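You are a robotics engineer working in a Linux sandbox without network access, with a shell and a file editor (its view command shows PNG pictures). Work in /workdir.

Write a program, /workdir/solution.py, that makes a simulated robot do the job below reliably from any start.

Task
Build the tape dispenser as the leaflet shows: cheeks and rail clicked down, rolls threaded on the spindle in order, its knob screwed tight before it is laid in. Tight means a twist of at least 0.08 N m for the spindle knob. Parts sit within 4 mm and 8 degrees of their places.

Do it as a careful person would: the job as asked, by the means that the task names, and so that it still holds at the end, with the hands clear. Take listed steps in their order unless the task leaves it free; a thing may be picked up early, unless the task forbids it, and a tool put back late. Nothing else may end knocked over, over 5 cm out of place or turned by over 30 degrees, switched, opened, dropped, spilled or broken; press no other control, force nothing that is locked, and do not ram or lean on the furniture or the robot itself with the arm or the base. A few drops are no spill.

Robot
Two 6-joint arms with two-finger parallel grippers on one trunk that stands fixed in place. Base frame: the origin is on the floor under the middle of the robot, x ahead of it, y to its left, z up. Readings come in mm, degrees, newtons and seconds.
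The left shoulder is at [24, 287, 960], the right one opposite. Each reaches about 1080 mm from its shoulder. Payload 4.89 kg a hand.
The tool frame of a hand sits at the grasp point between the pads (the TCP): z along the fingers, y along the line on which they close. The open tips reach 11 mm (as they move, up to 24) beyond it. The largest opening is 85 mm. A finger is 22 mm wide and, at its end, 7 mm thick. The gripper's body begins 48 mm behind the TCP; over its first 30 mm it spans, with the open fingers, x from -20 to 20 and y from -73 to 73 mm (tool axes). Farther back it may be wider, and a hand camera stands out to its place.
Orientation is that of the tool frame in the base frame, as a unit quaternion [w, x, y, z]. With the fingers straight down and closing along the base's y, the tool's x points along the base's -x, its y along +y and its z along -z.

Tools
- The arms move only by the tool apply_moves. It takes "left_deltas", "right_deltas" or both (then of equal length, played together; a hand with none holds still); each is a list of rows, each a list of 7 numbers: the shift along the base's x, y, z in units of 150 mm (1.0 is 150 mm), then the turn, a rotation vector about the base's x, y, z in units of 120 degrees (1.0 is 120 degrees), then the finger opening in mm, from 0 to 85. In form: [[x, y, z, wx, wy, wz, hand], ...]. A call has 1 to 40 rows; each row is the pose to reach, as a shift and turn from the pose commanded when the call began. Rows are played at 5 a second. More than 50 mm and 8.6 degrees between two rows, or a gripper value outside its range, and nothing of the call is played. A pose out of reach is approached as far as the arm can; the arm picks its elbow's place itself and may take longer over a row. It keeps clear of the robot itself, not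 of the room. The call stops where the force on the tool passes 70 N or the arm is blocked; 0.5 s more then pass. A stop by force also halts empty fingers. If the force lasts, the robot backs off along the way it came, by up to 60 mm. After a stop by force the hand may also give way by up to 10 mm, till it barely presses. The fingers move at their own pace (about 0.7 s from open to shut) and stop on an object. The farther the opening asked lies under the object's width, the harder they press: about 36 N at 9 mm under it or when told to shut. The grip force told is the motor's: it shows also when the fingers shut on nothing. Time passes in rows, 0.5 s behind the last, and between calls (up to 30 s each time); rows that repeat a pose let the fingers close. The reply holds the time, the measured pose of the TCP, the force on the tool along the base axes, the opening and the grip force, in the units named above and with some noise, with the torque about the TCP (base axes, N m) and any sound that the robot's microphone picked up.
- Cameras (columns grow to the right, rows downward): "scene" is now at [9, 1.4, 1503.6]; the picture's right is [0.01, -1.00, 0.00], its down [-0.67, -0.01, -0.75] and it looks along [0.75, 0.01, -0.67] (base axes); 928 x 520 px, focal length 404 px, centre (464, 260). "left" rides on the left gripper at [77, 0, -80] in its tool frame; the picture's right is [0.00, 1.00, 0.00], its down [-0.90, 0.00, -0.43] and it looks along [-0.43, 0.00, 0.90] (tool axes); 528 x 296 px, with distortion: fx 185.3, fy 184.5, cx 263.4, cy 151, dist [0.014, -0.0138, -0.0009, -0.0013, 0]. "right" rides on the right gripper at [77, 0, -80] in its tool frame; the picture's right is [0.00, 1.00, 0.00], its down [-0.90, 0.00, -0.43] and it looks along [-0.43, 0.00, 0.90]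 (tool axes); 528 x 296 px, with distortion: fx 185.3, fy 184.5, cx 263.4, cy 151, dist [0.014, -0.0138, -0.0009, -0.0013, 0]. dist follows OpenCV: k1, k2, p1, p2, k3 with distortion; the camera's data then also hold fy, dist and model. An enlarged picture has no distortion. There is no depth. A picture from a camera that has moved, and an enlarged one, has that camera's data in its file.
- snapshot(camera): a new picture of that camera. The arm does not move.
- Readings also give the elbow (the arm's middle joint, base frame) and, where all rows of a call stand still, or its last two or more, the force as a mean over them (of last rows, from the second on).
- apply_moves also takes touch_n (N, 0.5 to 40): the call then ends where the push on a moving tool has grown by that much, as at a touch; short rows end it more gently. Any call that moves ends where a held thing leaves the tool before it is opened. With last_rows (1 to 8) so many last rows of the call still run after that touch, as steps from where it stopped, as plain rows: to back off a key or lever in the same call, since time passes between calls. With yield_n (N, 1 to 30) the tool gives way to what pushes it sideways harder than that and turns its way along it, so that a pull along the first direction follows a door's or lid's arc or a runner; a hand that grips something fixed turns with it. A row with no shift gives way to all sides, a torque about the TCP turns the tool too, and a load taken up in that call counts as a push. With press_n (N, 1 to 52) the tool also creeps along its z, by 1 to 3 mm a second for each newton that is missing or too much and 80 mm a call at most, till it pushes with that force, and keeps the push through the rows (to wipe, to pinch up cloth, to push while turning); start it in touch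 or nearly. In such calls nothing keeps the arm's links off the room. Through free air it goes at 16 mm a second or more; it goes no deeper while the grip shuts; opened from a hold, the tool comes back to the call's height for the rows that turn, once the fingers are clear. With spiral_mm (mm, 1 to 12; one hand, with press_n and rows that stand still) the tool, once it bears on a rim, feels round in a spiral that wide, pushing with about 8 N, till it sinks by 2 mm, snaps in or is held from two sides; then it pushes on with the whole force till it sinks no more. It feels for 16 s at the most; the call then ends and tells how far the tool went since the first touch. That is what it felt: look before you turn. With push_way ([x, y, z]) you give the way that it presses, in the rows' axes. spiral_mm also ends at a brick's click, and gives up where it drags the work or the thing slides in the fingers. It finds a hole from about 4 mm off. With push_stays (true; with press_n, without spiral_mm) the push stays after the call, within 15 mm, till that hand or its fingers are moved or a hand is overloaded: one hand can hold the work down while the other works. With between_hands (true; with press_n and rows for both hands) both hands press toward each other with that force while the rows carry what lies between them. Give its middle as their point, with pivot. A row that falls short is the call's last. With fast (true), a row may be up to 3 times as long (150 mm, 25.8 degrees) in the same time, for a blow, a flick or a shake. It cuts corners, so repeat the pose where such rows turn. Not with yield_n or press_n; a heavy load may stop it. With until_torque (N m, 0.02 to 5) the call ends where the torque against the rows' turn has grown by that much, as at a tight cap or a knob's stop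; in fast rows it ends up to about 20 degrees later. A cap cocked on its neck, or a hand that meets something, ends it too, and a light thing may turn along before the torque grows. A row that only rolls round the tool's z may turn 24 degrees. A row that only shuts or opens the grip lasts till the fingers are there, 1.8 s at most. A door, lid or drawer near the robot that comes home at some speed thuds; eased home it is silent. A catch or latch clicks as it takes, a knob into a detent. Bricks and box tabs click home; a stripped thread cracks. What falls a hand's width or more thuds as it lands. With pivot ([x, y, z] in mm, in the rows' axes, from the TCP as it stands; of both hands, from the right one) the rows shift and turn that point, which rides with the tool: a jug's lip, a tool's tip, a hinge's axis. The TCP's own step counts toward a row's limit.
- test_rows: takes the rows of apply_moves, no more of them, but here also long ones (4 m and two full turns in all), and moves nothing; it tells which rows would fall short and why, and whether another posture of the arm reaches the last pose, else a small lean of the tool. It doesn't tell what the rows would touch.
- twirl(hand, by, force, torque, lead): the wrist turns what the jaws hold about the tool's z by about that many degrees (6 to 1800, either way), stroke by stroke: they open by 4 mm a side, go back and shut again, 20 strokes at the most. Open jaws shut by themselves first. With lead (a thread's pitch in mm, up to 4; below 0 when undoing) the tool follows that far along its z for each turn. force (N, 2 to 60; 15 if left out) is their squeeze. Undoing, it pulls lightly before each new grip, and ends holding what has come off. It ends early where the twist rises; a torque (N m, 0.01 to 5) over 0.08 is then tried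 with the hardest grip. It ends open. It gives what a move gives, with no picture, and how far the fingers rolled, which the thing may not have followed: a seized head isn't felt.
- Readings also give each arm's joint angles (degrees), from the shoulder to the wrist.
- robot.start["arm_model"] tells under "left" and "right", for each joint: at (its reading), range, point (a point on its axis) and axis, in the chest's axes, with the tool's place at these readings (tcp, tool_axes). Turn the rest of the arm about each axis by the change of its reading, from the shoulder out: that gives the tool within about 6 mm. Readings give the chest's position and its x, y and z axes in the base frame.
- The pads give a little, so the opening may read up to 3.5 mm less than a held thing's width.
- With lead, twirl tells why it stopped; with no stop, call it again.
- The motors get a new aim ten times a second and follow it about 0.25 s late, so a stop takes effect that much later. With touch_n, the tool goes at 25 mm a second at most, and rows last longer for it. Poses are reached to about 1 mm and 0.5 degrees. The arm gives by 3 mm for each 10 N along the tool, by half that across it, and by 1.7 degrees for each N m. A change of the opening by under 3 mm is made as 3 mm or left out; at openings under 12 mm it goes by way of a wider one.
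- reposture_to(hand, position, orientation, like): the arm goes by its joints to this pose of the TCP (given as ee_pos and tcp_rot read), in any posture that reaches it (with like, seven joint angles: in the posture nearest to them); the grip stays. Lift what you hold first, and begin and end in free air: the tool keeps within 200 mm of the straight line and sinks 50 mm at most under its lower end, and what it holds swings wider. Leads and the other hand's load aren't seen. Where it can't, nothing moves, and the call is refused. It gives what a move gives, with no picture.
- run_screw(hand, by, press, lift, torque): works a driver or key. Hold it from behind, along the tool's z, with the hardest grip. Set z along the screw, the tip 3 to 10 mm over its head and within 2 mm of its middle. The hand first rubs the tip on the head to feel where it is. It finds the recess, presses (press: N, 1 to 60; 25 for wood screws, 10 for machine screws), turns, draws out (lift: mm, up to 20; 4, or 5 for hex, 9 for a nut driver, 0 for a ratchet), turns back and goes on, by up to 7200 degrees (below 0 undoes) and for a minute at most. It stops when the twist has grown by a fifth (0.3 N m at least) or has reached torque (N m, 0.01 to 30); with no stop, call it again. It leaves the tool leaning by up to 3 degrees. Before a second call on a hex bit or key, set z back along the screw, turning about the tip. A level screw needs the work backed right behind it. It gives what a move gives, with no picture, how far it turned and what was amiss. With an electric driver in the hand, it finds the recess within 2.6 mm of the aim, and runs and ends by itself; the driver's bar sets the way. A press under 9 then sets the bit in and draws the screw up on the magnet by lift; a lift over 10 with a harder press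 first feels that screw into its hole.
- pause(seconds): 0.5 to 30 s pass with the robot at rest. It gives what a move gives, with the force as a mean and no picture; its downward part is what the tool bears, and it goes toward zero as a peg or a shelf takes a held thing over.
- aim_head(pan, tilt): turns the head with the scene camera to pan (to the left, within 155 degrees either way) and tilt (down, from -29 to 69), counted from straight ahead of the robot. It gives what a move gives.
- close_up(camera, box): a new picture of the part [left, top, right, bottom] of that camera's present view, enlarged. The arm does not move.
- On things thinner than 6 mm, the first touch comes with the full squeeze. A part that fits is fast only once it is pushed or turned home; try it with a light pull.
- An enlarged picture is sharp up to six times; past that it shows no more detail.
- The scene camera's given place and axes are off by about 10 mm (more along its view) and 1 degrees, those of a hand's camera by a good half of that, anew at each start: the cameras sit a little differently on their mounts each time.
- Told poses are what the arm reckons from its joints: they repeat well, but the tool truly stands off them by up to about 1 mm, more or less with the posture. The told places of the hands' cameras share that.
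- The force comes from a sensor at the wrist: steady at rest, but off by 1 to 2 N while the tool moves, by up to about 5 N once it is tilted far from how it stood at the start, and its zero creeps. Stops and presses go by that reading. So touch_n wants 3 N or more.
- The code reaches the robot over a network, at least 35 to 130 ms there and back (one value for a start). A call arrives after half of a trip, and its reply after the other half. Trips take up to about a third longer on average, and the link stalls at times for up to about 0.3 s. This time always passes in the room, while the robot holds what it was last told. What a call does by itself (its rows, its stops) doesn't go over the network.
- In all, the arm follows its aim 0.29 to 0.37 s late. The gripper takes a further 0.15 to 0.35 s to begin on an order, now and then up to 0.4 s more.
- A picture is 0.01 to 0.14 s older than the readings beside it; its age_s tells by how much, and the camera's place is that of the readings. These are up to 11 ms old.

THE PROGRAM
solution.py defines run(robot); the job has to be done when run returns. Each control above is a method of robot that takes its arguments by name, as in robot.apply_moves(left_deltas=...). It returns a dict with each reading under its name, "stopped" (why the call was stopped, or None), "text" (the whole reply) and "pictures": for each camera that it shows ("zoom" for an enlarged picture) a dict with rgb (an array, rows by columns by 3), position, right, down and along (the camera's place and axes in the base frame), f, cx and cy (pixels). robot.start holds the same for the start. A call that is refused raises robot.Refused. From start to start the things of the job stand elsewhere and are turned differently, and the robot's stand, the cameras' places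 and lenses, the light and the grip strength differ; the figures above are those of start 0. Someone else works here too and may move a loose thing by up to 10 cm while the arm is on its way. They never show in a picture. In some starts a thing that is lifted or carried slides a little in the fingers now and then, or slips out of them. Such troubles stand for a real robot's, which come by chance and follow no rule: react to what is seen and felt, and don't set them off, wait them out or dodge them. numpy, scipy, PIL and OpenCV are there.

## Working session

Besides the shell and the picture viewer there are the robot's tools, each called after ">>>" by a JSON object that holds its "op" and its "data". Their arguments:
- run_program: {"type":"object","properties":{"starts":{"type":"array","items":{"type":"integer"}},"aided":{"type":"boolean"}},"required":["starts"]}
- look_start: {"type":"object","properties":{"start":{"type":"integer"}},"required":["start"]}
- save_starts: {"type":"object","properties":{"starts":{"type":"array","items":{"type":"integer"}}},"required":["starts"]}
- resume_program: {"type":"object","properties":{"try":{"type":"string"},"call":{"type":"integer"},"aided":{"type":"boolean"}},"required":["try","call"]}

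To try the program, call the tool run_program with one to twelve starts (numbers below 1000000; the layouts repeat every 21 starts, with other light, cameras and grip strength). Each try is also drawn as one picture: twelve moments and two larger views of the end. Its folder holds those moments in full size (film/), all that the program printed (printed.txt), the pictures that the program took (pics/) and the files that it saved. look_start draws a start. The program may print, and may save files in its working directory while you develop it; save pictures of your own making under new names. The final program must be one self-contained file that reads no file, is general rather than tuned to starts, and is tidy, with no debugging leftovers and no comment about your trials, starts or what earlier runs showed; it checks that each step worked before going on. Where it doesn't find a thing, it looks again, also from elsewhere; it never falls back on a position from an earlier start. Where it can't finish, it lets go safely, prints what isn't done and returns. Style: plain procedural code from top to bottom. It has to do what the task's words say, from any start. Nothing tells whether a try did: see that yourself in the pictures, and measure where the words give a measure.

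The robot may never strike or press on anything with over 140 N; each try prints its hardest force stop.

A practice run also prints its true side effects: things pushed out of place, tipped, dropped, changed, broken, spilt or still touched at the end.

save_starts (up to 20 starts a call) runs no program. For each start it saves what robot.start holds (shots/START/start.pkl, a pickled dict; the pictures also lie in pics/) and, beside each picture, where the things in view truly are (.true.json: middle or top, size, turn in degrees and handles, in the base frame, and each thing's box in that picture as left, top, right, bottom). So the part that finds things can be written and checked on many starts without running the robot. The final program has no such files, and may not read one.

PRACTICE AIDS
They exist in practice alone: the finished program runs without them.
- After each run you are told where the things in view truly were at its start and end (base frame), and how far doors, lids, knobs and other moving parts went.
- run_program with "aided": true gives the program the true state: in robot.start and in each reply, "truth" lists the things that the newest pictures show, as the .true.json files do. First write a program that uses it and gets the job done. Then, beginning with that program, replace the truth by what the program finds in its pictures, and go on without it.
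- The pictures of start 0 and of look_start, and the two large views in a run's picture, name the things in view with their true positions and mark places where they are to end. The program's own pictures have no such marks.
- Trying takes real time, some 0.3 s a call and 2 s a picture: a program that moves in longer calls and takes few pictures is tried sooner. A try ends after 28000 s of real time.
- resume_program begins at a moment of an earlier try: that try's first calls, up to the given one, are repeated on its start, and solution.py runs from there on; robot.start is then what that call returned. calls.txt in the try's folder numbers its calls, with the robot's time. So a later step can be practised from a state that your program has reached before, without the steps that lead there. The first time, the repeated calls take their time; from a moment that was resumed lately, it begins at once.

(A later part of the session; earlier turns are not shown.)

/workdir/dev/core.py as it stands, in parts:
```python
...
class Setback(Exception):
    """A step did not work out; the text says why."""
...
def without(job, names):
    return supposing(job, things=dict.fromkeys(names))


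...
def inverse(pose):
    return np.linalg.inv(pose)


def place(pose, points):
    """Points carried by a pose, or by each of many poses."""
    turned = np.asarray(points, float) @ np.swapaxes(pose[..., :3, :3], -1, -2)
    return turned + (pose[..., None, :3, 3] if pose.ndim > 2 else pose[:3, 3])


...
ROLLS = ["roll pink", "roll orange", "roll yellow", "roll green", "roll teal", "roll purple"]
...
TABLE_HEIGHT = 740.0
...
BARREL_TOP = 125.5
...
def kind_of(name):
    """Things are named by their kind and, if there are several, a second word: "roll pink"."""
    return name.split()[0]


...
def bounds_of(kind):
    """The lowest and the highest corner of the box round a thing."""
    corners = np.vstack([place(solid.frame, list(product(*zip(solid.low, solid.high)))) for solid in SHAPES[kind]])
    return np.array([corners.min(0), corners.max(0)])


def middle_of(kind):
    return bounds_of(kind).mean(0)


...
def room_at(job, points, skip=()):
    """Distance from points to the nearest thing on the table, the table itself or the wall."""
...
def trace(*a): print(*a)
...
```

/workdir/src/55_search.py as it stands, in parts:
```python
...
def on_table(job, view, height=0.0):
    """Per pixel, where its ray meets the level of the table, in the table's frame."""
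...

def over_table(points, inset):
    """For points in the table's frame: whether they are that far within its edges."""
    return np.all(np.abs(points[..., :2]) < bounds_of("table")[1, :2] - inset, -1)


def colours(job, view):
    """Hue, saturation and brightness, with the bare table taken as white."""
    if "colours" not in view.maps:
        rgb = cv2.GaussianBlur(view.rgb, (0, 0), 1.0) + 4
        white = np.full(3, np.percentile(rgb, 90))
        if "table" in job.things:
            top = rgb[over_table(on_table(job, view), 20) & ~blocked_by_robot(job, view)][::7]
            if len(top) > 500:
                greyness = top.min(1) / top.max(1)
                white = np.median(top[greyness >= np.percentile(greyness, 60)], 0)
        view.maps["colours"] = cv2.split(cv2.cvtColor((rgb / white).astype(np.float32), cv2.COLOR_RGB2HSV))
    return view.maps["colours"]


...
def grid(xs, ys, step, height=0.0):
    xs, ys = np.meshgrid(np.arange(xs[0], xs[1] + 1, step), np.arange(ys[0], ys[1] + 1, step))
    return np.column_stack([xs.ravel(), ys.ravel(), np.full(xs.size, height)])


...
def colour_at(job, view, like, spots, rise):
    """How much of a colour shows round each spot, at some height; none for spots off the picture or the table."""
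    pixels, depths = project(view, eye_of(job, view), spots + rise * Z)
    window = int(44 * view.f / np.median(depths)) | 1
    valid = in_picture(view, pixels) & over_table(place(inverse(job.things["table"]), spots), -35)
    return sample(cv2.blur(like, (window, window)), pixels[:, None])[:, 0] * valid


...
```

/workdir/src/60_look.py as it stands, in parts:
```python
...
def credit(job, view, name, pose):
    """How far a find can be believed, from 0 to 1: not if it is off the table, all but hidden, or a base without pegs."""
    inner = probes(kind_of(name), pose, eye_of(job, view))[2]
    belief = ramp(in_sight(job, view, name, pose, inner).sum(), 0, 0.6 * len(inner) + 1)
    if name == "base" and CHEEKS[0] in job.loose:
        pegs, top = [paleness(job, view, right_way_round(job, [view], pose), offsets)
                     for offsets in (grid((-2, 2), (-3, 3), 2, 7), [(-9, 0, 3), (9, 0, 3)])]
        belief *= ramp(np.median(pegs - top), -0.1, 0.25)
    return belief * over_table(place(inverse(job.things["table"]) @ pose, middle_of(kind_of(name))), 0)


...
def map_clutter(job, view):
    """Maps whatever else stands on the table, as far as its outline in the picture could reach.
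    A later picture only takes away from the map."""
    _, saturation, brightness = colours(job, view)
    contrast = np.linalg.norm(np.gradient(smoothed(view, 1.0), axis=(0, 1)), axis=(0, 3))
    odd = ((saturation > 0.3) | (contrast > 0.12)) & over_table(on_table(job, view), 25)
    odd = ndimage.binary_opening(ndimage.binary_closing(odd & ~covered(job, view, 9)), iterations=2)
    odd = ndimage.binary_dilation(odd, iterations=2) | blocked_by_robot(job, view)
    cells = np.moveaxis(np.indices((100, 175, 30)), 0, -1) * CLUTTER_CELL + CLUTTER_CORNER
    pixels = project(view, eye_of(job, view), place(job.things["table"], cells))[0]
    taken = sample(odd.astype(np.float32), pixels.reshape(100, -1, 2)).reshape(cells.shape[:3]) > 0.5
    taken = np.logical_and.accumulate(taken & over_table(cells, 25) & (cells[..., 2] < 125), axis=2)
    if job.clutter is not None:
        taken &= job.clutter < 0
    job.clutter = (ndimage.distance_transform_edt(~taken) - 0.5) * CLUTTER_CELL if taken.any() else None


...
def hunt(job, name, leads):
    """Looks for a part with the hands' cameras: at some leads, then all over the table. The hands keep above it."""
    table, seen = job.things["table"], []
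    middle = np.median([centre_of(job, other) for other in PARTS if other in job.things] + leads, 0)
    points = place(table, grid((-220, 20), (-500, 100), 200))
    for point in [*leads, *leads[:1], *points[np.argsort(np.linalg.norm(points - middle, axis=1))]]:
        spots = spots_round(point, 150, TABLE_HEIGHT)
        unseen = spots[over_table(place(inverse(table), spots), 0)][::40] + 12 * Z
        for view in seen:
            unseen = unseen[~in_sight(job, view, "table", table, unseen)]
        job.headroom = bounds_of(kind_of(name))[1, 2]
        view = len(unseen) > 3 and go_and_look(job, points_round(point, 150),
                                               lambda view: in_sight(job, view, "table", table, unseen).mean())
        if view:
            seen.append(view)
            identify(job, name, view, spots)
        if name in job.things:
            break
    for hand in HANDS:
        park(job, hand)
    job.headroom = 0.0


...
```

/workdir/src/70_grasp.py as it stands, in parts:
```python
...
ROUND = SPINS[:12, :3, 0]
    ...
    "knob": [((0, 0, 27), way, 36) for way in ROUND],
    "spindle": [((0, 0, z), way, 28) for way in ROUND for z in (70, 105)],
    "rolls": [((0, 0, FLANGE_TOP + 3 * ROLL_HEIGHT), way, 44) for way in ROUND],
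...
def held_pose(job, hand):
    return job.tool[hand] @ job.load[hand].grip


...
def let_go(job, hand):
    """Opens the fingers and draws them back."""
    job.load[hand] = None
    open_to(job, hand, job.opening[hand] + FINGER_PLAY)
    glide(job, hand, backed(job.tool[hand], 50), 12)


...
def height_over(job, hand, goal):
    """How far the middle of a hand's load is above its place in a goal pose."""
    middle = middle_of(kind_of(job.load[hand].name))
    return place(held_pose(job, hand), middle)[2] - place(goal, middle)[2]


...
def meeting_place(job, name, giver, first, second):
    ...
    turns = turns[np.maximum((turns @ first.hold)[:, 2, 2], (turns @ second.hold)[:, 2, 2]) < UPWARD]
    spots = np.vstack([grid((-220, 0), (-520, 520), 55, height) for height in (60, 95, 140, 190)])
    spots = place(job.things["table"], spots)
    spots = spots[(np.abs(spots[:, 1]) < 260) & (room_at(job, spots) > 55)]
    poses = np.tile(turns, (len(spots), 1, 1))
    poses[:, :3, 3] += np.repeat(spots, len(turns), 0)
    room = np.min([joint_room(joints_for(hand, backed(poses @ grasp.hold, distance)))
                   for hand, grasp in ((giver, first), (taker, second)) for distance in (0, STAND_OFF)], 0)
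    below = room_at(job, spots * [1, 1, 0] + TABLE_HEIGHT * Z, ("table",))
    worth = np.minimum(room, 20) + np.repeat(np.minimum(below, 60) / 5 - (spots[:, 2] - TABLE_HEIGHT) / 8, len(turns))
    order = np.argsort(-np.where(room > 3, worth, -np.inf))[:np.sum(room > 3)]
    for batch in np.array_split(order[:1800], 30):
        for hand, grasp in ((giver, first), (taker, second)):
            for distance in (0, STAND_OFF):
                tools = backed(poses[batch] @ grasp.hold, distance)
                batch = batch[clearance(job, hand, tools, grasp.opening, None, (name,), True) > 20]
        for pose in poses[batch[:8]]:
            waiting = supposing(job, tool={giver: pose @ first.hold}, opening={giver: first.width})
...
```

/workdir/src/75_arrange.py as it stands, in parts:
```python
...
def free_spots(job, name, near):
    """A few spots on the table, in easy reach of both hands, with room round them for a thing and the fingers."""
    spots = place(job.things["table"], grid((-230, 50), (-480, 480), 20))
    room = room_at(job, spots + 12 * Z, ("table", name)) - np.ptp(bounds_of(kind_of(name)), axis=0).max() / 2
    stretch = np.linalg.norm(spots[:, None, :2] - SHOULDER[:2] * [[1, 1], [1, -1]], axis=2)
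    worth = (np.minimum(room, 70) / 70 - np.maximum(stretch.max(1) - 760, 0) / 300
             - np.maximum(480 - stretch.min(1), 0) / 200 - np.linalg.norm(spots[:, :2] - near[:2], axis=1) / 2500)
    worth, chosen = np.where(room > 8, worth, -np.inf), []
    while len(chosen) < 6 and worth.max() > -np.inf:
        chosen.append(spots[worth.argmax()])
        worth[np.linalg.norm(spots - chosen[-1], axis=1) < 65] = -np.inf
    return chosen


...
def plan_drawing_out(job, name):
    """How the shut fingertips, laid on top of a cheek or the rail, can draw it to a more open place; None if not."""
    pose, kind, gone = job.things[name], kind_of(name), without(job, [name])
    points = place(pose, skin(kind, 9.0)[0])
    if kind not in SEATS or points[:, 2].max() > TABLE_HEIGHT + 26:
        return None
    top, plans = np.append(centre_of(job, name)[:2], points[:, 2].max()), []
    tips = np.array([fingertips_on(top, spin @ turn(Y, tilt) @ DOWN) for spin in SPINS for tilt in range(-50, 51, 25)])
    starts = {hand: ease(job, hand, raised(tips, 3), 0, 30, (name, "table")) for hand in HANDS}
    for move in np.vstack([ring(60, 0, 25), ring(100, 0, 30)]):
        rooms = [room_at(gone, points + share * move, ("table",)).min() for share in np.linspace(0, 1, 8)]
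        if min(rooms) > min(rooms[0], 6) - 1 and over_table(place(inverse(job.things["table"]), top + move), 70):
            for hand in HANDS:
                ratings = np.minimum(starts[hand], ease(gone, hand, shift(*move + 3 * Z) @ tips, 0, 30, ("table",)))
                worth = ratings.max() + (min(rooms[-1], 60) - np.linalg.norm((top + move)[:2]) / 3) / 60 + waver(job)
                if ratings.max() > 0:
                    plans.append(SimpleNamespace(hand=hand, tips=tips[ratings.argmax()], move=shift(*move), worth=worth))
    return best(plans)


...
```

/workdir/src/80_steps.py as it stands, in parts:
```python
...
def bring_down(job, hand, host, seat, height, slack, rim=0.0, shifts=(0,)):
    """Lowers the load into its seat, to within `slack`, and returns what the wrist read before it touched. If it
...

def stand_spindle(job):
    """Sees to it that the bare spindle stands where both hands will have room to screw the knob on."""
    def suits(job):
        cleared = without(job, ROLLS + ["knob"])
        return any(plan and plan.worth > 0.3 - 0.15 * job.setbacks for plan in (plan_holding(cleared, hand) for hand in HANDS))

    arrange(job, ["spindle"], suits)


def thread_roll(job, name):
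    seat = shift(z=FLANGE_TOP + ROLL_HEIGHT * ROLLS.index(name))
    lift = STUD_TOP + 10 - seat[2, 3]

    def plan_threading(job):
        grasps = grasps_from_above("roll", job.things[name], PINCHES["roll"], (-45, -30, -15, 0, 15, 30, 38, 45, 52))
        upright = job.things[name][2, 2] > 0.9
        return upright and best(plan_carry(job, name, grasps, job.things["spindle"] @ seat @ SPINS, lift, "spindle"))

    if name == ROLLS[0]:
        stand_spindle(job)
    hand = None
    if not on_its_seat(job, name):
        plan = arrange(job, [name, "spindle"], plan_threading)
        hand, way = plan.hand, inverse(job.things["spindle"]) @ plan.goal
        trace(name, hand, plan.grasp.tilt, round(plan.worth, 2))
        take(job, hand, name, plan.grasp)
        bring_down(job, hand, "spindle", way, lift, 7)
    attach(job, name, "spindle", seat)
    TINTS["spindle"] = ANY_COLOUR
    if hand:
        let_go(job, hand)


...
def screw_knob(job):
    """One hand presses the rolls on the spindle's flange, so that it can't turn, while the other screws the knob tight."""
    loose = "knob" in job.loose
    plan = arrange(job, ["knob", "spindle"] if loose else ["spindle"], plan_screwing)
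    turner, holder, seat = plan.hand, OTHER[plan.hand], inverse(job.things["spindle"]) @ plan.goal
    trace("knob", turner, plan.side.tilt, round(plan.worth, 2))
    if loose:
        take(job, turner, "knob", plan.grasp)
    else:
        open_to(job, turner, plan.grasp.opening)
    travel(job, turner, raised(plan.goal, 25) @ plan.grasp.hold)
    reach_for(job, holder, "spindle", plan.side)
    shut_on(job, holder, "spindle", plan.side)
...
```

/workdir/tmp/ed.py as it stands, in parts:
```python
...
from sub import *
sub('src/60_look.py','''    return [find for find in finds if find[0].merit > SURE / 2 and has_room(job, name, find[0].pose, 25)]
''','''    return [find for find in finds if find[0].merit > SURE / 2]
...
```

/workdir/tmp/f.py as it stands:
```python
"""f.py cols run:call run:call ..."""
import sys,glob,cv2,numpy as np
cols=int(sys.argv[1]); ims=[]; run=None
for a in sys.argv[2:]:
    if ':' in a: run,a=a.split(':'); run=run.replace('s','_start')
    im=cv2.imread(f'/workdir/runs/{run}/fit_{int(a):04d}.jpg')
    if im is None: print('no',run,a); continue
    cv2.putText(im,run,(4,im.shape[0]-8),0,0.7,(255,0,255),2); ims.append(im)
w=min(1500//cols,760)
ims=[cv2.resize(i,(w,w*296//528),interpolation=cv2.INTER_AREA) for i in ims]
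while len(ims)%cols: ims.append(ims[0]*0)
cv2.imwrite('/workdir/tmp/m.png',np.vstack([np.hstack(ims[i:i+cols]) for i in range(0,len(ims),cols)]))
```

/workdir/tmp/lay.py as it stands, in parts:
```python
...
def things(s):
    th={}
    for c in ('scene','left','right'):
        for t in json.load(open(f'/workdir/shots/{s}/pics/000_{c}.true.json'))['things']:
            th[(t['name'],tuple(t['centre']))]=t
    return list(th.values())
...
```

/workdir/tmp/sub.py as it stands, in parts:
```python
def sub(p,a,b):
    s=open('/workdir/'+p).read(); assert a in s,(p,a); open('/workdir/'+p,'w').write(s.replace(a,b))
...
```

>>> {"op": "resume_program", "data": {"try": "034_start2", "call": 91}}

```text
start 2: the program ran to its end; ended at 431 s after 57 calls; force stops 0; side effects: none; picture: runs/035_start2/film.png
truly, at the start (base frame, mm): dispenser base middle [845.0, -63.0, 755.0], turned 82.0 degrees; tape spindle middle [746.0, -85.0, 809.0], turned 82.0 degrees; pink tape roll middle [1002.0, -243.0, 747.0], turned 35.0 degrees; orange tape roll middle [735.0, 34.0, 747.0], turned -97.0 degrees; yellow tape roll middle [854.0, -236.0, 747.0], turned 73.0 degrees; green tape roll middle [686.0, 137.0, 747.0], turned 39.0 degrees; teal tape roll middle [750.0, -229.0, 747.0], turned 14.0 degrees; purple tape roll middle [672.0, -213.0, 747.0], turned -109.0 degrees; dispenser cheek middle [1044.0, 264.0, 747.0], turned 72.0 degrees; dispenser cheek middle [733.0, 256.0, 747.0], turned -1.0 degrees; tape rail middle [868.0, 183.0, 747.0], turned 109.0 degrees; spindle knob middle [744.0, -157.0, 756.0], turned 40.0 degrees; green ink cartridge middle [705.0, 350.0, 775.0], turned 180.0 degrees; red pen barrel middle [755.0, 350.0, 805.0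], turned 180.0 degrees; red ink cartridge middle [705.0, 400.0, 775.0], turned 180.0 degrees; blue pen barrel middle [755.0, 400.0, 805.0], turned 180.0 degrees
truly, at the end (base frame, mm): dispenser base middle [845.0, -63.0, 755.0], turned 82.0 degrees; tape spindle middle [746.0, -85.0, 809.0], turned 82.0 degrees; pink tape roll middle [1002.0, -243.0, 747.0], turned 35.0 degrees; orange tape roll middle [735.0, 34.0, 747.0], turned -97.0 degrees; yellow tape roll middle [854.0, -236.0, 747.0], turned 73.0 degrees; green tape roll middle [686.0, 137.0, 747.0], turned 39.0 degrees; teal tape roll middle [750.0, -229.0, 747.0], turned 14.0 degrees; purple tape roll middle [672.0, -213.0, 747.0], turned -109.0 degrees; dispenser cheek middle [826.0, -120.0, 787.0], turned 82.0 degrees; dispenser cheek middle [843.0, -3.0, 787.0], turned 82.0 degrees; tape rail middle [868.0, 183.0, 747.0], turned 109.0 degrees; spindle knob middle [744.0, -157.0, 756.0], turned 40.0 degrees; green ink cartridge middle [705.0, 350.0, 775.0], turned 180.0 degrees
built
```

```bash
cd /workdir && grep -v again runs/035_start2/trace.txt | cut -c1-170 | head -14; python tmp/f.py 3 $(ls runs/035_start2/fit_0* | head -3 | sed 's/.*fit_0*\([0-9]*\).jpg/035s2:\1/')
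```

```text
98 look base [-0.8 -0.2] [0.76 0.8 ] 0.37
98 comfort 1.0
98 ===== have the base within reach robot time 312.2 cpu 4
101 move: draw out cheek two left [-99.  15.] [ 0.37 -0.21 -0.91]
104 look cheek two [-0.5  0.3] [0.61 0.8 ] 0.54
108 drawn F [3.0, -0.9, 7.1] T [-0.04, -0.03, 0.0] gap 0.0 
113 look cheek two [-0.2 -0.6] [0.64 0.8 ] 0.52
113 cheek two right 0 0.51
116 look cheek two [-0.5 -0.1] [0.74 0.8 ] 0.54
118 look cheek two [-0.8  0. ] [0.63 0.8 ] 0.44
124 in hand cheek two left right 0.55 54.0 [-0.3  0.   0.3  0.3]
131 in hand cheek two right 0.63 13.9 [-1.9 -0.2 -1.   0.4]
132 look base [ 0.8 -0.5] [0.76 0.8 ] 0.35
136 touch True 1.9
```

View /workdir/tmp/m.png

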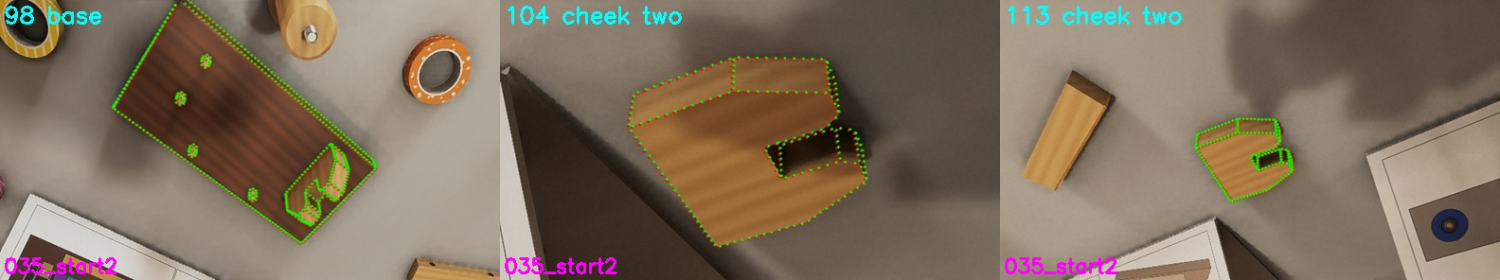

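```bash
cd /workdir && cat > tmp/st.py <<'E'
import sys,glob,re,collections
T=collections.defaultdict(list)
for pat in sys.argv[1:]:
  for f in sorted(glob.glob(f'/workdir/runs/{pat}*/trace.txt')):
    cur=None; run=f.split('/')[-2].replace('_start','s')
    for l in open(f):
        w=l.split()
        if len(w)<2: continue
        if w[1]=='move': cur='put'
        elif w[1] in('cheek','rail','roll','knob','lay') and ('left' in w or 'right' in w): cur=w[1]
        elif w[1]=='touch': T[cur].append((float(w[3]),run,w[0]))
for k,v in T.items():
    lim={'knob':9.5,'lay':5}.get(k,7)
    print(k,len(v),'odd:',[(a,r,c) for a,r,c in v if not -6.5<a<lim])
E
python tmp/st.py 031 032 033 034
```

```text
cheek 42 odd: [(13.2, '031s4', '54'), (12.9, '031s4', '105'), (13.6, '031s6', '129'), (14.5, '031s6', '203'), (10.9, '031s8', '88'), (9.8, '031s8', '124'), (11.0, '032s0', '81'), (10.8, '032s0', '118'), (11.6, '032s1', '57'), (12.0, '032s1', '93'), (12.2, '032s12', '55'), (11.3, '032s12', '92'), (15.5, '032s13', '56'), (14.8, '032s13', '150'), (11.5, '032s13', '157'), (9.1, '032s2', '57'), (10.2, '033s10', '57'), (9.4, '033s10', '95'), (9.9, '033s3', '56'), (10.1, '033s5', '90'), (8.9, '033s9', '56'), (14.4, '033s9', '93'), (9.8, '034s0', '83'), (11.1, '034s0', '120'), (9.3, '034s13', '107'), (11.1, '034s13', '144'), (11.1, '034s6', '59'), (10.0, '034s7', '92'), (10.4, '034s8', '58')]
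put 33 odd: []
rail 18 odd: [(10.5, '031s4', '145'), (12.5, '031s6', '276'), (10.2, '032s0', '159'), (11.2, '032s1', '134'), (9.7, '032s12', '146'), (8.7, '032s13', '197'), (9.6, '032s17', '173'), (9.7, '033s10', '135'), (9.7, '033s3', '127'), (7.9, '033s5', '168'), (7.4, '033s9', '148'), (9.4, '034s0', '161'), (11.3, '034s6', '135'), (10.4, '034s7', '131'), (9.6, '034s8', '156')]
roll 98 odd: [(63.3, '032s0', '254'), (22.2, '032s0', '297'), (-6.8, '032s0', '304'), (12.0, '032s0', '314'), (63.7, '032s12', '215')]
knob 18 odd: [(13.3, '034s8', '304')]
lay 26 odd: [(32.1, '032s12', '332'), (33.0, '032s12', '339'), (34.0, '032s12', '346'), (33.8, '032s12', '387'), (10.9, '033s9', '340'), (31.1, '033s9', '352'), (30.8, '033s9', '364'), (32.8, '034s6', '362'), (33.1, '034s6', '370'), (31.4, '034s6', '378')]
```

```bash
cd /workdir && cat > tmp/p1.py <<'E'
import sys; sys.path.insert(0,'/workdir/tmp')
from sub import *
S='src/80_steps.py'; A='src/75_arrange.py'; G='src/70_grasp.py'; L='src/60_look.py'; Q='src/55_search.py'
sub(S,'''    if name == ROLLS[0]:
        stand_spindle(job)
    hand = None''','''    stand_spindle(job)
    hand = None''')
sub(S,'''    """Sees to it that the bare spindle stands where both hands will have room to screw the knob on."""
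    def suits(job):
        cleared = without(job, ROLLS + ["knob"])
        return any(''','''    """Sees to it that the spindle stands; while it is bare, where both hands will have room to screw the knob on."""
    def suits(job):
        if ROLLS[0] not in job.loose:
            return job.things["spindle"][2, 2] > 0.9
        cleared = without(job, ROLLS + ["knob"])
        return any(''')
sub(S,'''        bring_down(job, hand, "spindle", way, lift, 7)
''','''        bring_down(job, hand, "spindle", way, lift, BARREL_TOP - seat[2, 3] - 10)
        if height_over(job, hand, job.things["spindle"] @ seat) > 7:
            job.last_seen[name] = held_pose(job, hand)[:3, 3]
            let_go(job, hand)
            raise Setback(f"the {name} caught on the barrel")
''')
sub(S,'''    loose = "knob" in job.loose
''','''    loose = "knob" in job.loose
    stand_spindle(job)
''')
sub(G,'for way in ROUND for z in (70, 105)]','for way in ROUND for z in (70, 105, 115)]')
sub(Q,'''def over_table(points, inset):
    """For points in the table's frame: whether they are that far within its edges."""
    return np.all(np.abs(points[..., :2]) < bounds_of("table")[1, :2] - inset, -1)
''','''def inset_of(points):
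    """For points in the table's frame: how far they are within its edges."""
    return (bounds_of("table")[1, :2] - np.abs(points[..., :2])).min(-1)
''')
sub(Q,'over_table(on_table(job, view), 20)','(inset_of(on_table(job, view)) > 20)')
sub(Q,'over_table(place(inverse(job.things["table"]), spots), -35)','(inset_of(place(inverse(job.things["table"]), spots)) > -35)')
sub(L,'over_table(place(inverse(job.things["table"]) @ pose, middle_of(kind_of(name))), 0)','(inset_of(place(inverse(job.things["table"]) @ pose, middle_of(kind_of(name)))) > 0)')
sub(L,'over_table(on_table(job, view), 25)','(inset_of(on_table(job, view)) > 25)')
sub(L,'over_table(cells, 25)','(inset_of(cells) > 25)')
sub(L,'over_table(place(inverse(table), spots), 0)','inset_of(place(inverse(table), spots)) > 0')
sub(A,'over_table(place(inverse(job.things["table"]), top + move), 70)','inset_of(place(inverse(job.things["table"]), top + move)) > 70')
sub(A,'''    spots = place(job.things["table"], grid((-230, 50), (-480, 480), 20))
''','''    local = grid((-230, 50), (-480, 480), 20)
    spots = place(job.things["table"], local)
''')
sub(A,'''    worth = (np.minimum(room, 70) / 70 - np.maximum''','''    worth = (np.minimum(room, 70) / 70 + np.minimum(inset_of(local), 140) / 200 - np.maximum''')
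sub(G,'''    below = room_at(job, spots * [1, 1, 0] + TABLE_HEIGHT * Z, ("table",))
''','''    below = np.minimum(room_at(job, spots * [1, 1, 0] + TABLE_HEIGHT * Z, ("table",)),
                       inset_of(place(inverse(job.things["table"]), spots)) - 75)
''')
E
python tmp/p1.py && python build.py exp/dump.py; grep -n over_table src/*; time dev/par.sh dev/dry.py | grep -v "^[0-9]*$" | cut -c1-130
```

```text
2444 lines
    move aside spindle left -15 [937. 210. 740.] [0. 0. 1.]
    drag base right -30 65.8 [-41.  11.]
    move aside spindle left -15 [917. 230. 740.] [0. 0. 1.]
    move aside spindle left 45 [737. 249. 762.] [0. 1. 0.]
    OK 33 s cpu 572 s | rail R 30 0.11 | yellow R 52 -0.19 | knob L -66 0.27 | lay in L 30 0.21
    OK 23 s cpu 453 s | 
    move aside cheek one left -21 [914.  67. 747.] [0. 1. 0.]
    move aside spindle right 0 [687. -70. 740.] [0. 0. 1.]
    OK 34 s cpu 501 s | one R -45 0.15 | two R 30 0.18
    OK 27 s cpu 430 s | 
    OK 23 s cpu 457 s | lay in R -45 0.41
    move aside rail left 0 [687.  62. 747.] [0. 1. 0.]
    drag base left -10 65.8 [-42.  -3.]
    OK 28 s cpu 504 s | 
    move aside spindle left 0 [507. 172. 740.] [0. 0. 1.]
    OK 30 s cpu 472 s | yellow R -45 0.38 | purple R 38 0.28
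    move aside knob left -15 [767. -70. 740.] [0. 0. 1.]
    OK 23 s cpu 476 s | 
    OK 21 s cpu 447 s | knob R -66 0.47
    OK 23 s cpu 468 s | one R 15 0.46 | rail R 30 -0.39
    OK 23 s cpu 457 s | 
    OK 24 s cpu 453 s | 
    OK 23 s cpu 458 s | two R 15 -0.11 | rail R 30 -0.39 | lay in R -45 0.48
    move aside knob right 30 [464.  45. 740.] [0. 0. 1.]
    OK 27 s cpu 481 s | one R 0 0.31
    OK 24 s cpu 450 s | 
    OK 21 s cpu 458 s | two R -30 0.12 | lay in R -45 0.49
    drag base left 0 65.8 [-42.  -5.]
    move aside spindle left 0 [687. 190. 740.] [0. 0. 1.]
    move aside knob right 0 [787. -70. 740.] [0. 0. 1.]
    OK 32 s cpu 520 s | two L -30 -0.12
    move aside roll green right 0 [ 917. -200.  740.] [0. 0. 1.]
    drag base right -20 65.8 [-42.   2.]
    OK 25 s cpu 490 s | 
    move aside spindle left 0 [394. 130. 740.] [0. 0. 1.]
    OK 26 s cpu 443 s | rail R -45 0.39 | orange R 52 0.48 | knob L -66 0.47
    OK 24 s cpu 443 s | knob R -73 0.42
real	4m23.002s
user	8m18.824s
sys	0m4.469s
```

```bash
cd /workdir && ls && wc -l solution.py src/* && ls runs 2>/dev/null | tail -5
```

```text
build.py
dev
exp
pics
runs
shots
solution.py
src
start0
survey
tmp
  2444 solution.py
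   106 src/10_head.py
   150 src/20_shapes.py
   137 src/30_arm.py
   122 src/40_motion.py
   216 src/50_vision.py
   223 src/55_search.py
   424 src/60_look.py
   309 src/70_grasp.py
   173 src/75_arrange.py
   418 src/80_steps.py
    75 src/90_run.py
  4797 total
034_start2
034_start6
034_start7
034_start8
035_start2
```

>>> {"op": "run_program", "data": {"starts": [35,36,37,39,32,23]}}

```text
start 35: the program ran to its end; ended at 990 s after 350 calls; force stops 0; side effects: none; picture: runs/036_start35/film.png
truly, at the start (base frame, mm): dispenser base middle [900.0, 70.0, 755.0], turned -93.0 degrees; tape spindle middle [728.0, 102.0, 809.0], turned 65.0 degrees; pink tape roll middle [838.0, -81.0, 747.0], turned 173.0 degrees; orange tape roll middle [700.0, -190.0, 747.0], turned -173.0 degrees; yellow tape roll middle [918.0, -174.0, 747.0], turned -132.0 degrees; green tape roll middle [745.0, 200.0, 747.0], turned 112.0 degrees; teal tape roll middle [788.0, -164.0, 747.0], turned -166.0 degrees; purple tape roll middle [704.0, 21.0, 747.0], turned 13.0 degrees; dispenser cheek middle [722.0, -84.0, 747.0], turned 8.0 degrees; dispenser cheek middle [737.0, 288.0, 747.0], turned 61.0 degrees; tape rail middle [853.0, 309.0, 747.0], turned -28.0 degrees; spindle knob middle [788.0, 2.0, 756.0], turned -112.0 degrees; red pen barrel middle [755.0, 400.0, 805.0], turned 180.0 degrees; green ink cartridge middle [705.0, 400.0, 775.0], turned 180.0 degrees; blue pen barrel middle [755.0, 450.0, 805.0], turned 180.0 degrees; red ink cartridge middle [705.0, 450.0, 775.0], turned 180.0 degrees
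truly, at the end (base frame, mm): dispenser base middle [900.0, 69.0, 755.0], turned -93.0 degrees; tape spindle middle [910.0, 80.0, 797.0], turned 177.0 degrees; pink tape roll middle [912.0, 108.0, 796.0], turned -3.0 degrees; orange tape roll middle [911.0, 93.0, 796.0], turned -3.0 degrees; yellow tape roll middle [910.0, 75.0, 796.0], turned -2.0 degrees; green tape roll middle [909.0, 60.0, 796.0], turned 178.0 degrees; teal tape roll middle [909.0, 45.0, 796.0], turned -3.0 degrees; purple tape roll middle [908.0, 30.0, 796.0], turned 177.0 degrees; dispenser cheek middle [913.0, 128.0, 787.0], turned 88.0 degrees; dispenser cheek middle [908.0, 10.0, 787.0], turned 87.0 degrees; tape rail middle [867.0, 71.0, 773.0], turned -93.0 degrees; spindle knob middle [907.0, 6.0, 797.0], turned -3.0 degrees
The tape dispenser is built.

start 36: the program ran to its end; ended at 1063 s after 369 calls; force stops 0; side effects: none; picture: runs/036_start36/film.png
truly, at the start (base frame, mm): dispenser base middle [900.0, 60.0, 755.0], turned -90.0 degrees; tape spindle middle [812.0, 258.0, 809.0], turned -103.0 degrees; pink tape roll middle [839.0, -183.0, 747.0], turned 66.0 degrees; orange tape roll middle [683.0, -39.0, 747.0], turned 90.0 degrees; yellow tape roll middle [780.0, -106.0, 747.0], turned -140.0 degrees; green tape roll middle [753.0, -185.0, 747.0], turned -134.0 degrees; teal tape roll middle [796.0, -18.0, 747.0], turned -39.0 degrees; purple tape roll middle [909.0, -106.0, 747.0], turned -58.0 degrees; dispenser cheek middle [923.0, 243.0, 747.0], turned -146.0 degrees; dispenser cheek middle [839.0, 354.0, 747.0], turned 122.0 degrees; tape rail middle [933.0, 348.0, 747.0], turned -111.0 degrees; spindle knob middle [782.0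, 88.0, 756.0], turned -48.0 degrees; green ink cartridge middle [705.0, 400.0, 775.0], turned -180.0 degrees; red pen barrel middle [755.0, 400.0, 805.0], turned 180.0 degrees; red ink cartridge middle [705.0, 450.0, 775.0], turned -180.0 degrees; blue pen barrel middle [755.0, 450.0, 805.0], turned 180.0 degrees
truly, at the end (base frame, mm): dispenser base middle [900.0, 60.0, 755.0], turned -90.0 degrees; tape spindle middle [910.0, 70.0, 797.0], turned 0.0 degrees; pink tape roll middle [910.0, 99.0, 796.0], turned 1.0 degrees; orange tape roll middle [910.0, 84.0, 796.0], turned 0.0 degrees; yellow tape roll middle [910.0, 66.0, 796.0], turned 0.0 degrees; green tape roll middle [910.0, 51.0, 796.0], turned 0.0 degrees; teal tape roll middle [910.0, 36.0, 796.0], turned -180.0 degrees; purple tape roll middle [910.0, 21.0, 796.0], turned -180.0 degrees; dispenser cheek middle [910.0, 1.0, 787.0], turned 90.0 degrees; dispenser cheek middle [909.0, 119.0, 787.0], turned 90.0 degrees; tape rail middle [867.0, 60.0, 773.0], turned 90.0 degrees; spindle knob middle [911.0, -3.0, 797.0], turned -180.0 degrees
Setback: the roll teal is not where it was.
The tape dispenser is built.

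start 37: the program ran to its end; ended at 1118 s after 385 calls; force stops 0; side effects: none; picture: runs/036_start37/film.png
truly, at the start (base frame, mm): dispenser base middle [901.0, 101.0, 755.0], turned -93.0 degrees; tape spindle middle [762.0, 146.0, 809.0], turned 107.0 degrees; pink tape roll middle [778.0, -74.0, 747.0], turned -11.0 degrees; orange tape roll middle [676.0, -41.0, 747.0], turned -59.0 degrees; yellow tape roll middle [931.0, -152.0, 747.0], turned 74.0 degrees; green tape roll middle [776.0, 59.0, 747.0], turned 44.0 degrees; teal tape roll middle [674.0, 50.0, 747.0], turned 167.0 degrees; purple tape roll middle [924.0, -68.0, 747.0], turned -158.0 degrees; dispenser cheek middle [919.0, 262.0, 747.0], turned 159.0 degrees; dispenser cheek middle [820.0, 248.0, 747.0], turned 168.0 degrees; tape rail middle [741.0, 344.0, 747.0], turned -72.0 degrees; spindle knob middle [847.0, -167.0, 756.0], turned 93.0 degrees; green ink cartridge middle [705.0, 450.0, 775.0], turned 180.0 degrees; red pen barrel middle [755.0, 450.0, 805.0], turned 180.0 degrees; red ink cartridge middle [705.0, 500.0, 775.0], turned 180.0 degrees; blue pen barrel middle [755.0, 500.0, 805.0], turned 180.0 degrees
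truly, at the end (base frame, mm): dispenser base middle [888.0, 60.0, 755.0], turned -94.0 degrees; tape spindle middle [898.0, 69.0, 797.0], turned 176.0 degrees; pink tape roll middle [900.0, 97.0, 796.0], turned 177.0 degrees; orange tape roll middle [899.0, 82.0, 796.0], turned 177.0 degrees; yellow tape roll middle [898.0, 65.0, 796.0], turned 176.0 degrees; green tape roll middle [897.0, 50.0, 796.0], turned 177.0 degrees; teal tape roll middle [896.0, 34.0, 796.0], turned -3.0 degrees; purple tape roll middle [895.0, 19.0, 796.0], turned -3.0 degrees; dispenser cheek middle [902.0, 118.0, 787.0], turned 87.0 degrees; dispenser cheek middle [894.0, 0.0, 787.0], turned 86.0 degrees; tape rail middle [855.0, 62.0, 773.0], turned 86.0 degrees; spindle knob middle [894.0, -5.0, 797.0], turned -3.0 degrees
Setback: the fingers closed to 52 mm at the base.
The tape dispenser is built.

start 39: the program ran to its end; ended at 967 s after 336 calls; force stops 0; side effects: none; picture: runs/036_start39/film.png
truly, at the start (base frame, mm): dispenser base middle [658.0, 77.0, 755.0], turned -134.0 degrees; tape spindle middle [608.0, 163.0, 809.0], turned -156.0 degrees; pink tape roll middle [411.0, 21.0, 747.0], turned 149.0 degrees; orange tape roll middle [574.0, -211.0, 747.0], turned 76.0 degrees; yellow tape roll middle [464.0, -72.0, 747.0], turned -123.0 degrees; green tape roll middle [541.0, -10.0, 747.0], turned -118.0 degrees; teal tape roll middle [500.0, 144.0, 747.0], turned -130.0 degrees; purple tape roll middle [478.0, 58.0, 747.0], turned -77.0 degrees; dispenser cheek middle [644.0, 310.0, 747.0], turned 153.0 degrees; dispenser cheek middle [530.0, 244.0, 747.0], turned -119.0 degrees; tape rail middle [830.0, 319.0, 747.0], turned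 -126.0 degrees; spindle knob middle [778.0, 181.0, 756.0], turned -92.0 degrees; red pen barrel middle [781.0, 421.0, 805.0], turned 135.0 degrees; leaflet middle [789.0, -29.0, 873.0], turned -136.0 degrees; blue pen barrel middle [817.0, 456.0, 805.0], turned 135.0 degrees; green ink cartridge middle [746.0, 456.0, 775.0], turned 135.0 degrees
truly, at the end (base frame, mm): dispenser base middle [659.0, 77.0, 755.0], turned -134.0 degrees; tape spindle middle [674.0, 78.0, 797.0], turned 136.0 degrees; pink tape roll middle [694.0, 97.0, 796.0], turned 136.0 degrees; orange tape roll middle [683.0, 87.0, 796.0], turned 136.0 degrees; yellow tape roll middle [671.0, 75.0, 796.0], turned -45.0 degrees; green tape roll middle [661.0, 64.0, 796.0], turned -45.0 degrees; teal tape roll middle [650.0, 53.0, 796.0], turned 136.0 degrees; purple tape roll middle [639.0, 43.0, 796.0], turned -44.0 degrees; dispenser cheek middle [624.0, 28.0, 787.0], turned 46.0 degrees; dispenser cheek middle [707.0, 112.0, 787.0], turned 46.0 degrees; tape rail middle [635.0, 100.0, 773.0], turned -135.0 degrees; spindle knob middle [623.0, 25.0, 797.0], turned -44.0 degrees
Setback: the roll pink caught on the barrel.
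The tape dispenser is built.

start 32: the program ran to its end; ended at 992 s after 345 calls; force stops 0; side effects: none; picture: runs/036_start32/film.png
truly, at the start (base frame, mm): dispenser base middle [899.0, -15.0, 755.0], turned -101.0 degrees; tape spindle middle [775.0, -110.0, 809.0], turned -101.0 degrees; pink tape roll middle [713.0, -14.0, 747.0], turned -58.0 degrees; orange tape roll middle [913.0, -183.0, 747.0], turned -11.0 degrees; yellow tape roll middle [936.0, -271.0, 747.0], turned -153.0 degrees; green tape roll middle [797.0, -215.0, 747.0], turned 155.0 degrees; teal tape roll middle [831.0, -291.0, 747.0], turned 123.0 degrees; purple tape roll middle [682.0, -249.0, 747.0], turned 83.0 degrees; dispenser cheek middle [837.0, 154.0, 747.0], turned -153.0 degrees; dispenser cheek middle [931.0, 232.0, 747.0], turned 69.0 degrees; tape rail middle [685.0, 84.0, 747.0], turned -56.0 degrees; spindle knob middle [787.0, 77.0, 756.0], turned -1.0 degrees; red pen barrel middle [755.0, 300.0, 805.0], turned 180.0 degrees; green ink cartridge middle [705.0, 300.0, 775.0], turned 180.0 degrees; blue pen barrel middle [755.0, 350.0, 805.0], turned 180.0 degrees; red ink cartridge middle [705.0, 350.0, 775.0], turned 180.0 degrees
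truly, at the end (base frame, mm): dispenser base middle [898.0, -15.0, 755.0], turned -101.0 degrees; tape spindle middle [909.0, -6.0, 797.0], turned -11.0 degrees; pink tape roll middle [915.0, 22.0, 796.0], turned 169.0 degrees; orange tape roll middle [912.0, 7.0, 796.0], turned 169.0 degrees; yellow tape roll middle [909.0, -10.0, 796.0], turned -11.0 degrees; green tape roll middle [906.0, -25.0, 796.0], turned -11.0 degrees; teal tape roll middle [903.0, -40.0, 796.0], turned -11.0 degrees; purple tape roll middle [900.0, -55.0, 796.0], turned 170.0 degrees; dispenser cheek middle [919.0, 41.0, 787.0], turned 79.0 degrees; dispenser cheek middle [896.0, -74.0, 787.0], turned 79.0 degrees; tape rail middle [866.0, -8.0, 773.0], turned -101.0 degrees; spindle knob middle [895.0, -78.0, 797.0], turned 169.0 degrees; red ink cartridge middle [705.0, 350.0, 775.0], turned 180.0 degrees; green ink cartridge middle [705.0, 300.0, 775.0], turned 180.0 degrees
The tape dispenser is built.

start 23: the program ran to its end; ended at 1025 s after 346 calls; force stops 0; side effects: none; picture: runs/036_start23/film.png
truly, at the start (base frame, mm): dispenser base middle [845.0, -63.0, 755.0], turned 82.0 degrees; tape spindle middle [746.0, -84.0, 809.0], turned 82.0 degrees; pink tape roll middle [1002.0, -243.0, 747.0], turned 36.0 degrees; orange tape roll middle [735.0, 34.0, 747.0], turned -97.0 degrees; yellow tape roll middle [854.0, -236.0, 747.0], turned 73.0 degrees; green tape roll middle [686.0, 137.0, 747.0], turned 40.0 degrees; teal tape roll middle [750.0, -228.0, 747.0], turned 14.0 degrees; purple tape roll middle [672.0, -213.0, 747.0], turned -109.0 degrees; dispenser cheek middle [1044.0, 265.0, 747.0], turned 72.0 degrees; dispenser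 cheek middle [733.0, 256.0, 747.0], turned -1.0 degrees; tape rail middle [868.0, 183.0, 747.0], turned 109.0 degrees; spindle knob middle [744.0, -157.0, 756.0], turned 40.0 degrees; red pen barrel middle [755.0, 350.0, 805.0], turned 180.0 degrees; blue pen barrel middle [755.0, 400.0, 805.0], turned 180.0 degrees; green ink cartridge middle [705.0, 350.0, 775.0], turned -180.0 degrees; red ink cartridge middle [705.0, 400.0, 775.0], turned -180.0 degrees
truly, at the end (base frame, mm): dispenser base middle [844.0, -63.0, 755.0], turned 82.0 degrees; tape spindle middle [834.0, -71.0, 797.0], turned 172.0 degrees; pink tape roll middle [829.0, -99.0, 796.0], turned 172.0 degrees; orange tape roll middle [832.0, -84.0, 796.0], turned -8.0 degrees; yellow tape roll middle [834.0, -67.0, 796.0], turned 171.0 degrees; green tape roll middle [836.0, -52.0, 796.0], turned 172.0 degrees; teal tape roll middle [838.0, -37.0, 796.0], turned 172.0 degrees; purple tape roll middle [840.0, -22.0, 796.0], turned -8.0 degrees; dispenser cheek middle [826.0, -120.0, 787.0], turned 82.0 degrees; dispenser cheek middle [842.0, -3.0, 787.0], turned -98.0 degrees; tape rail middle [877.0, -67.0, 773.0], turned 82.0 degrees; spindle knob middle [844.0, 2.0, 797.0], turned -8.0 degrees; green ink cartridge middle [705.0, 350.0, 775.0], turned -180.0 degrees
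The tape dispenser is built.
```

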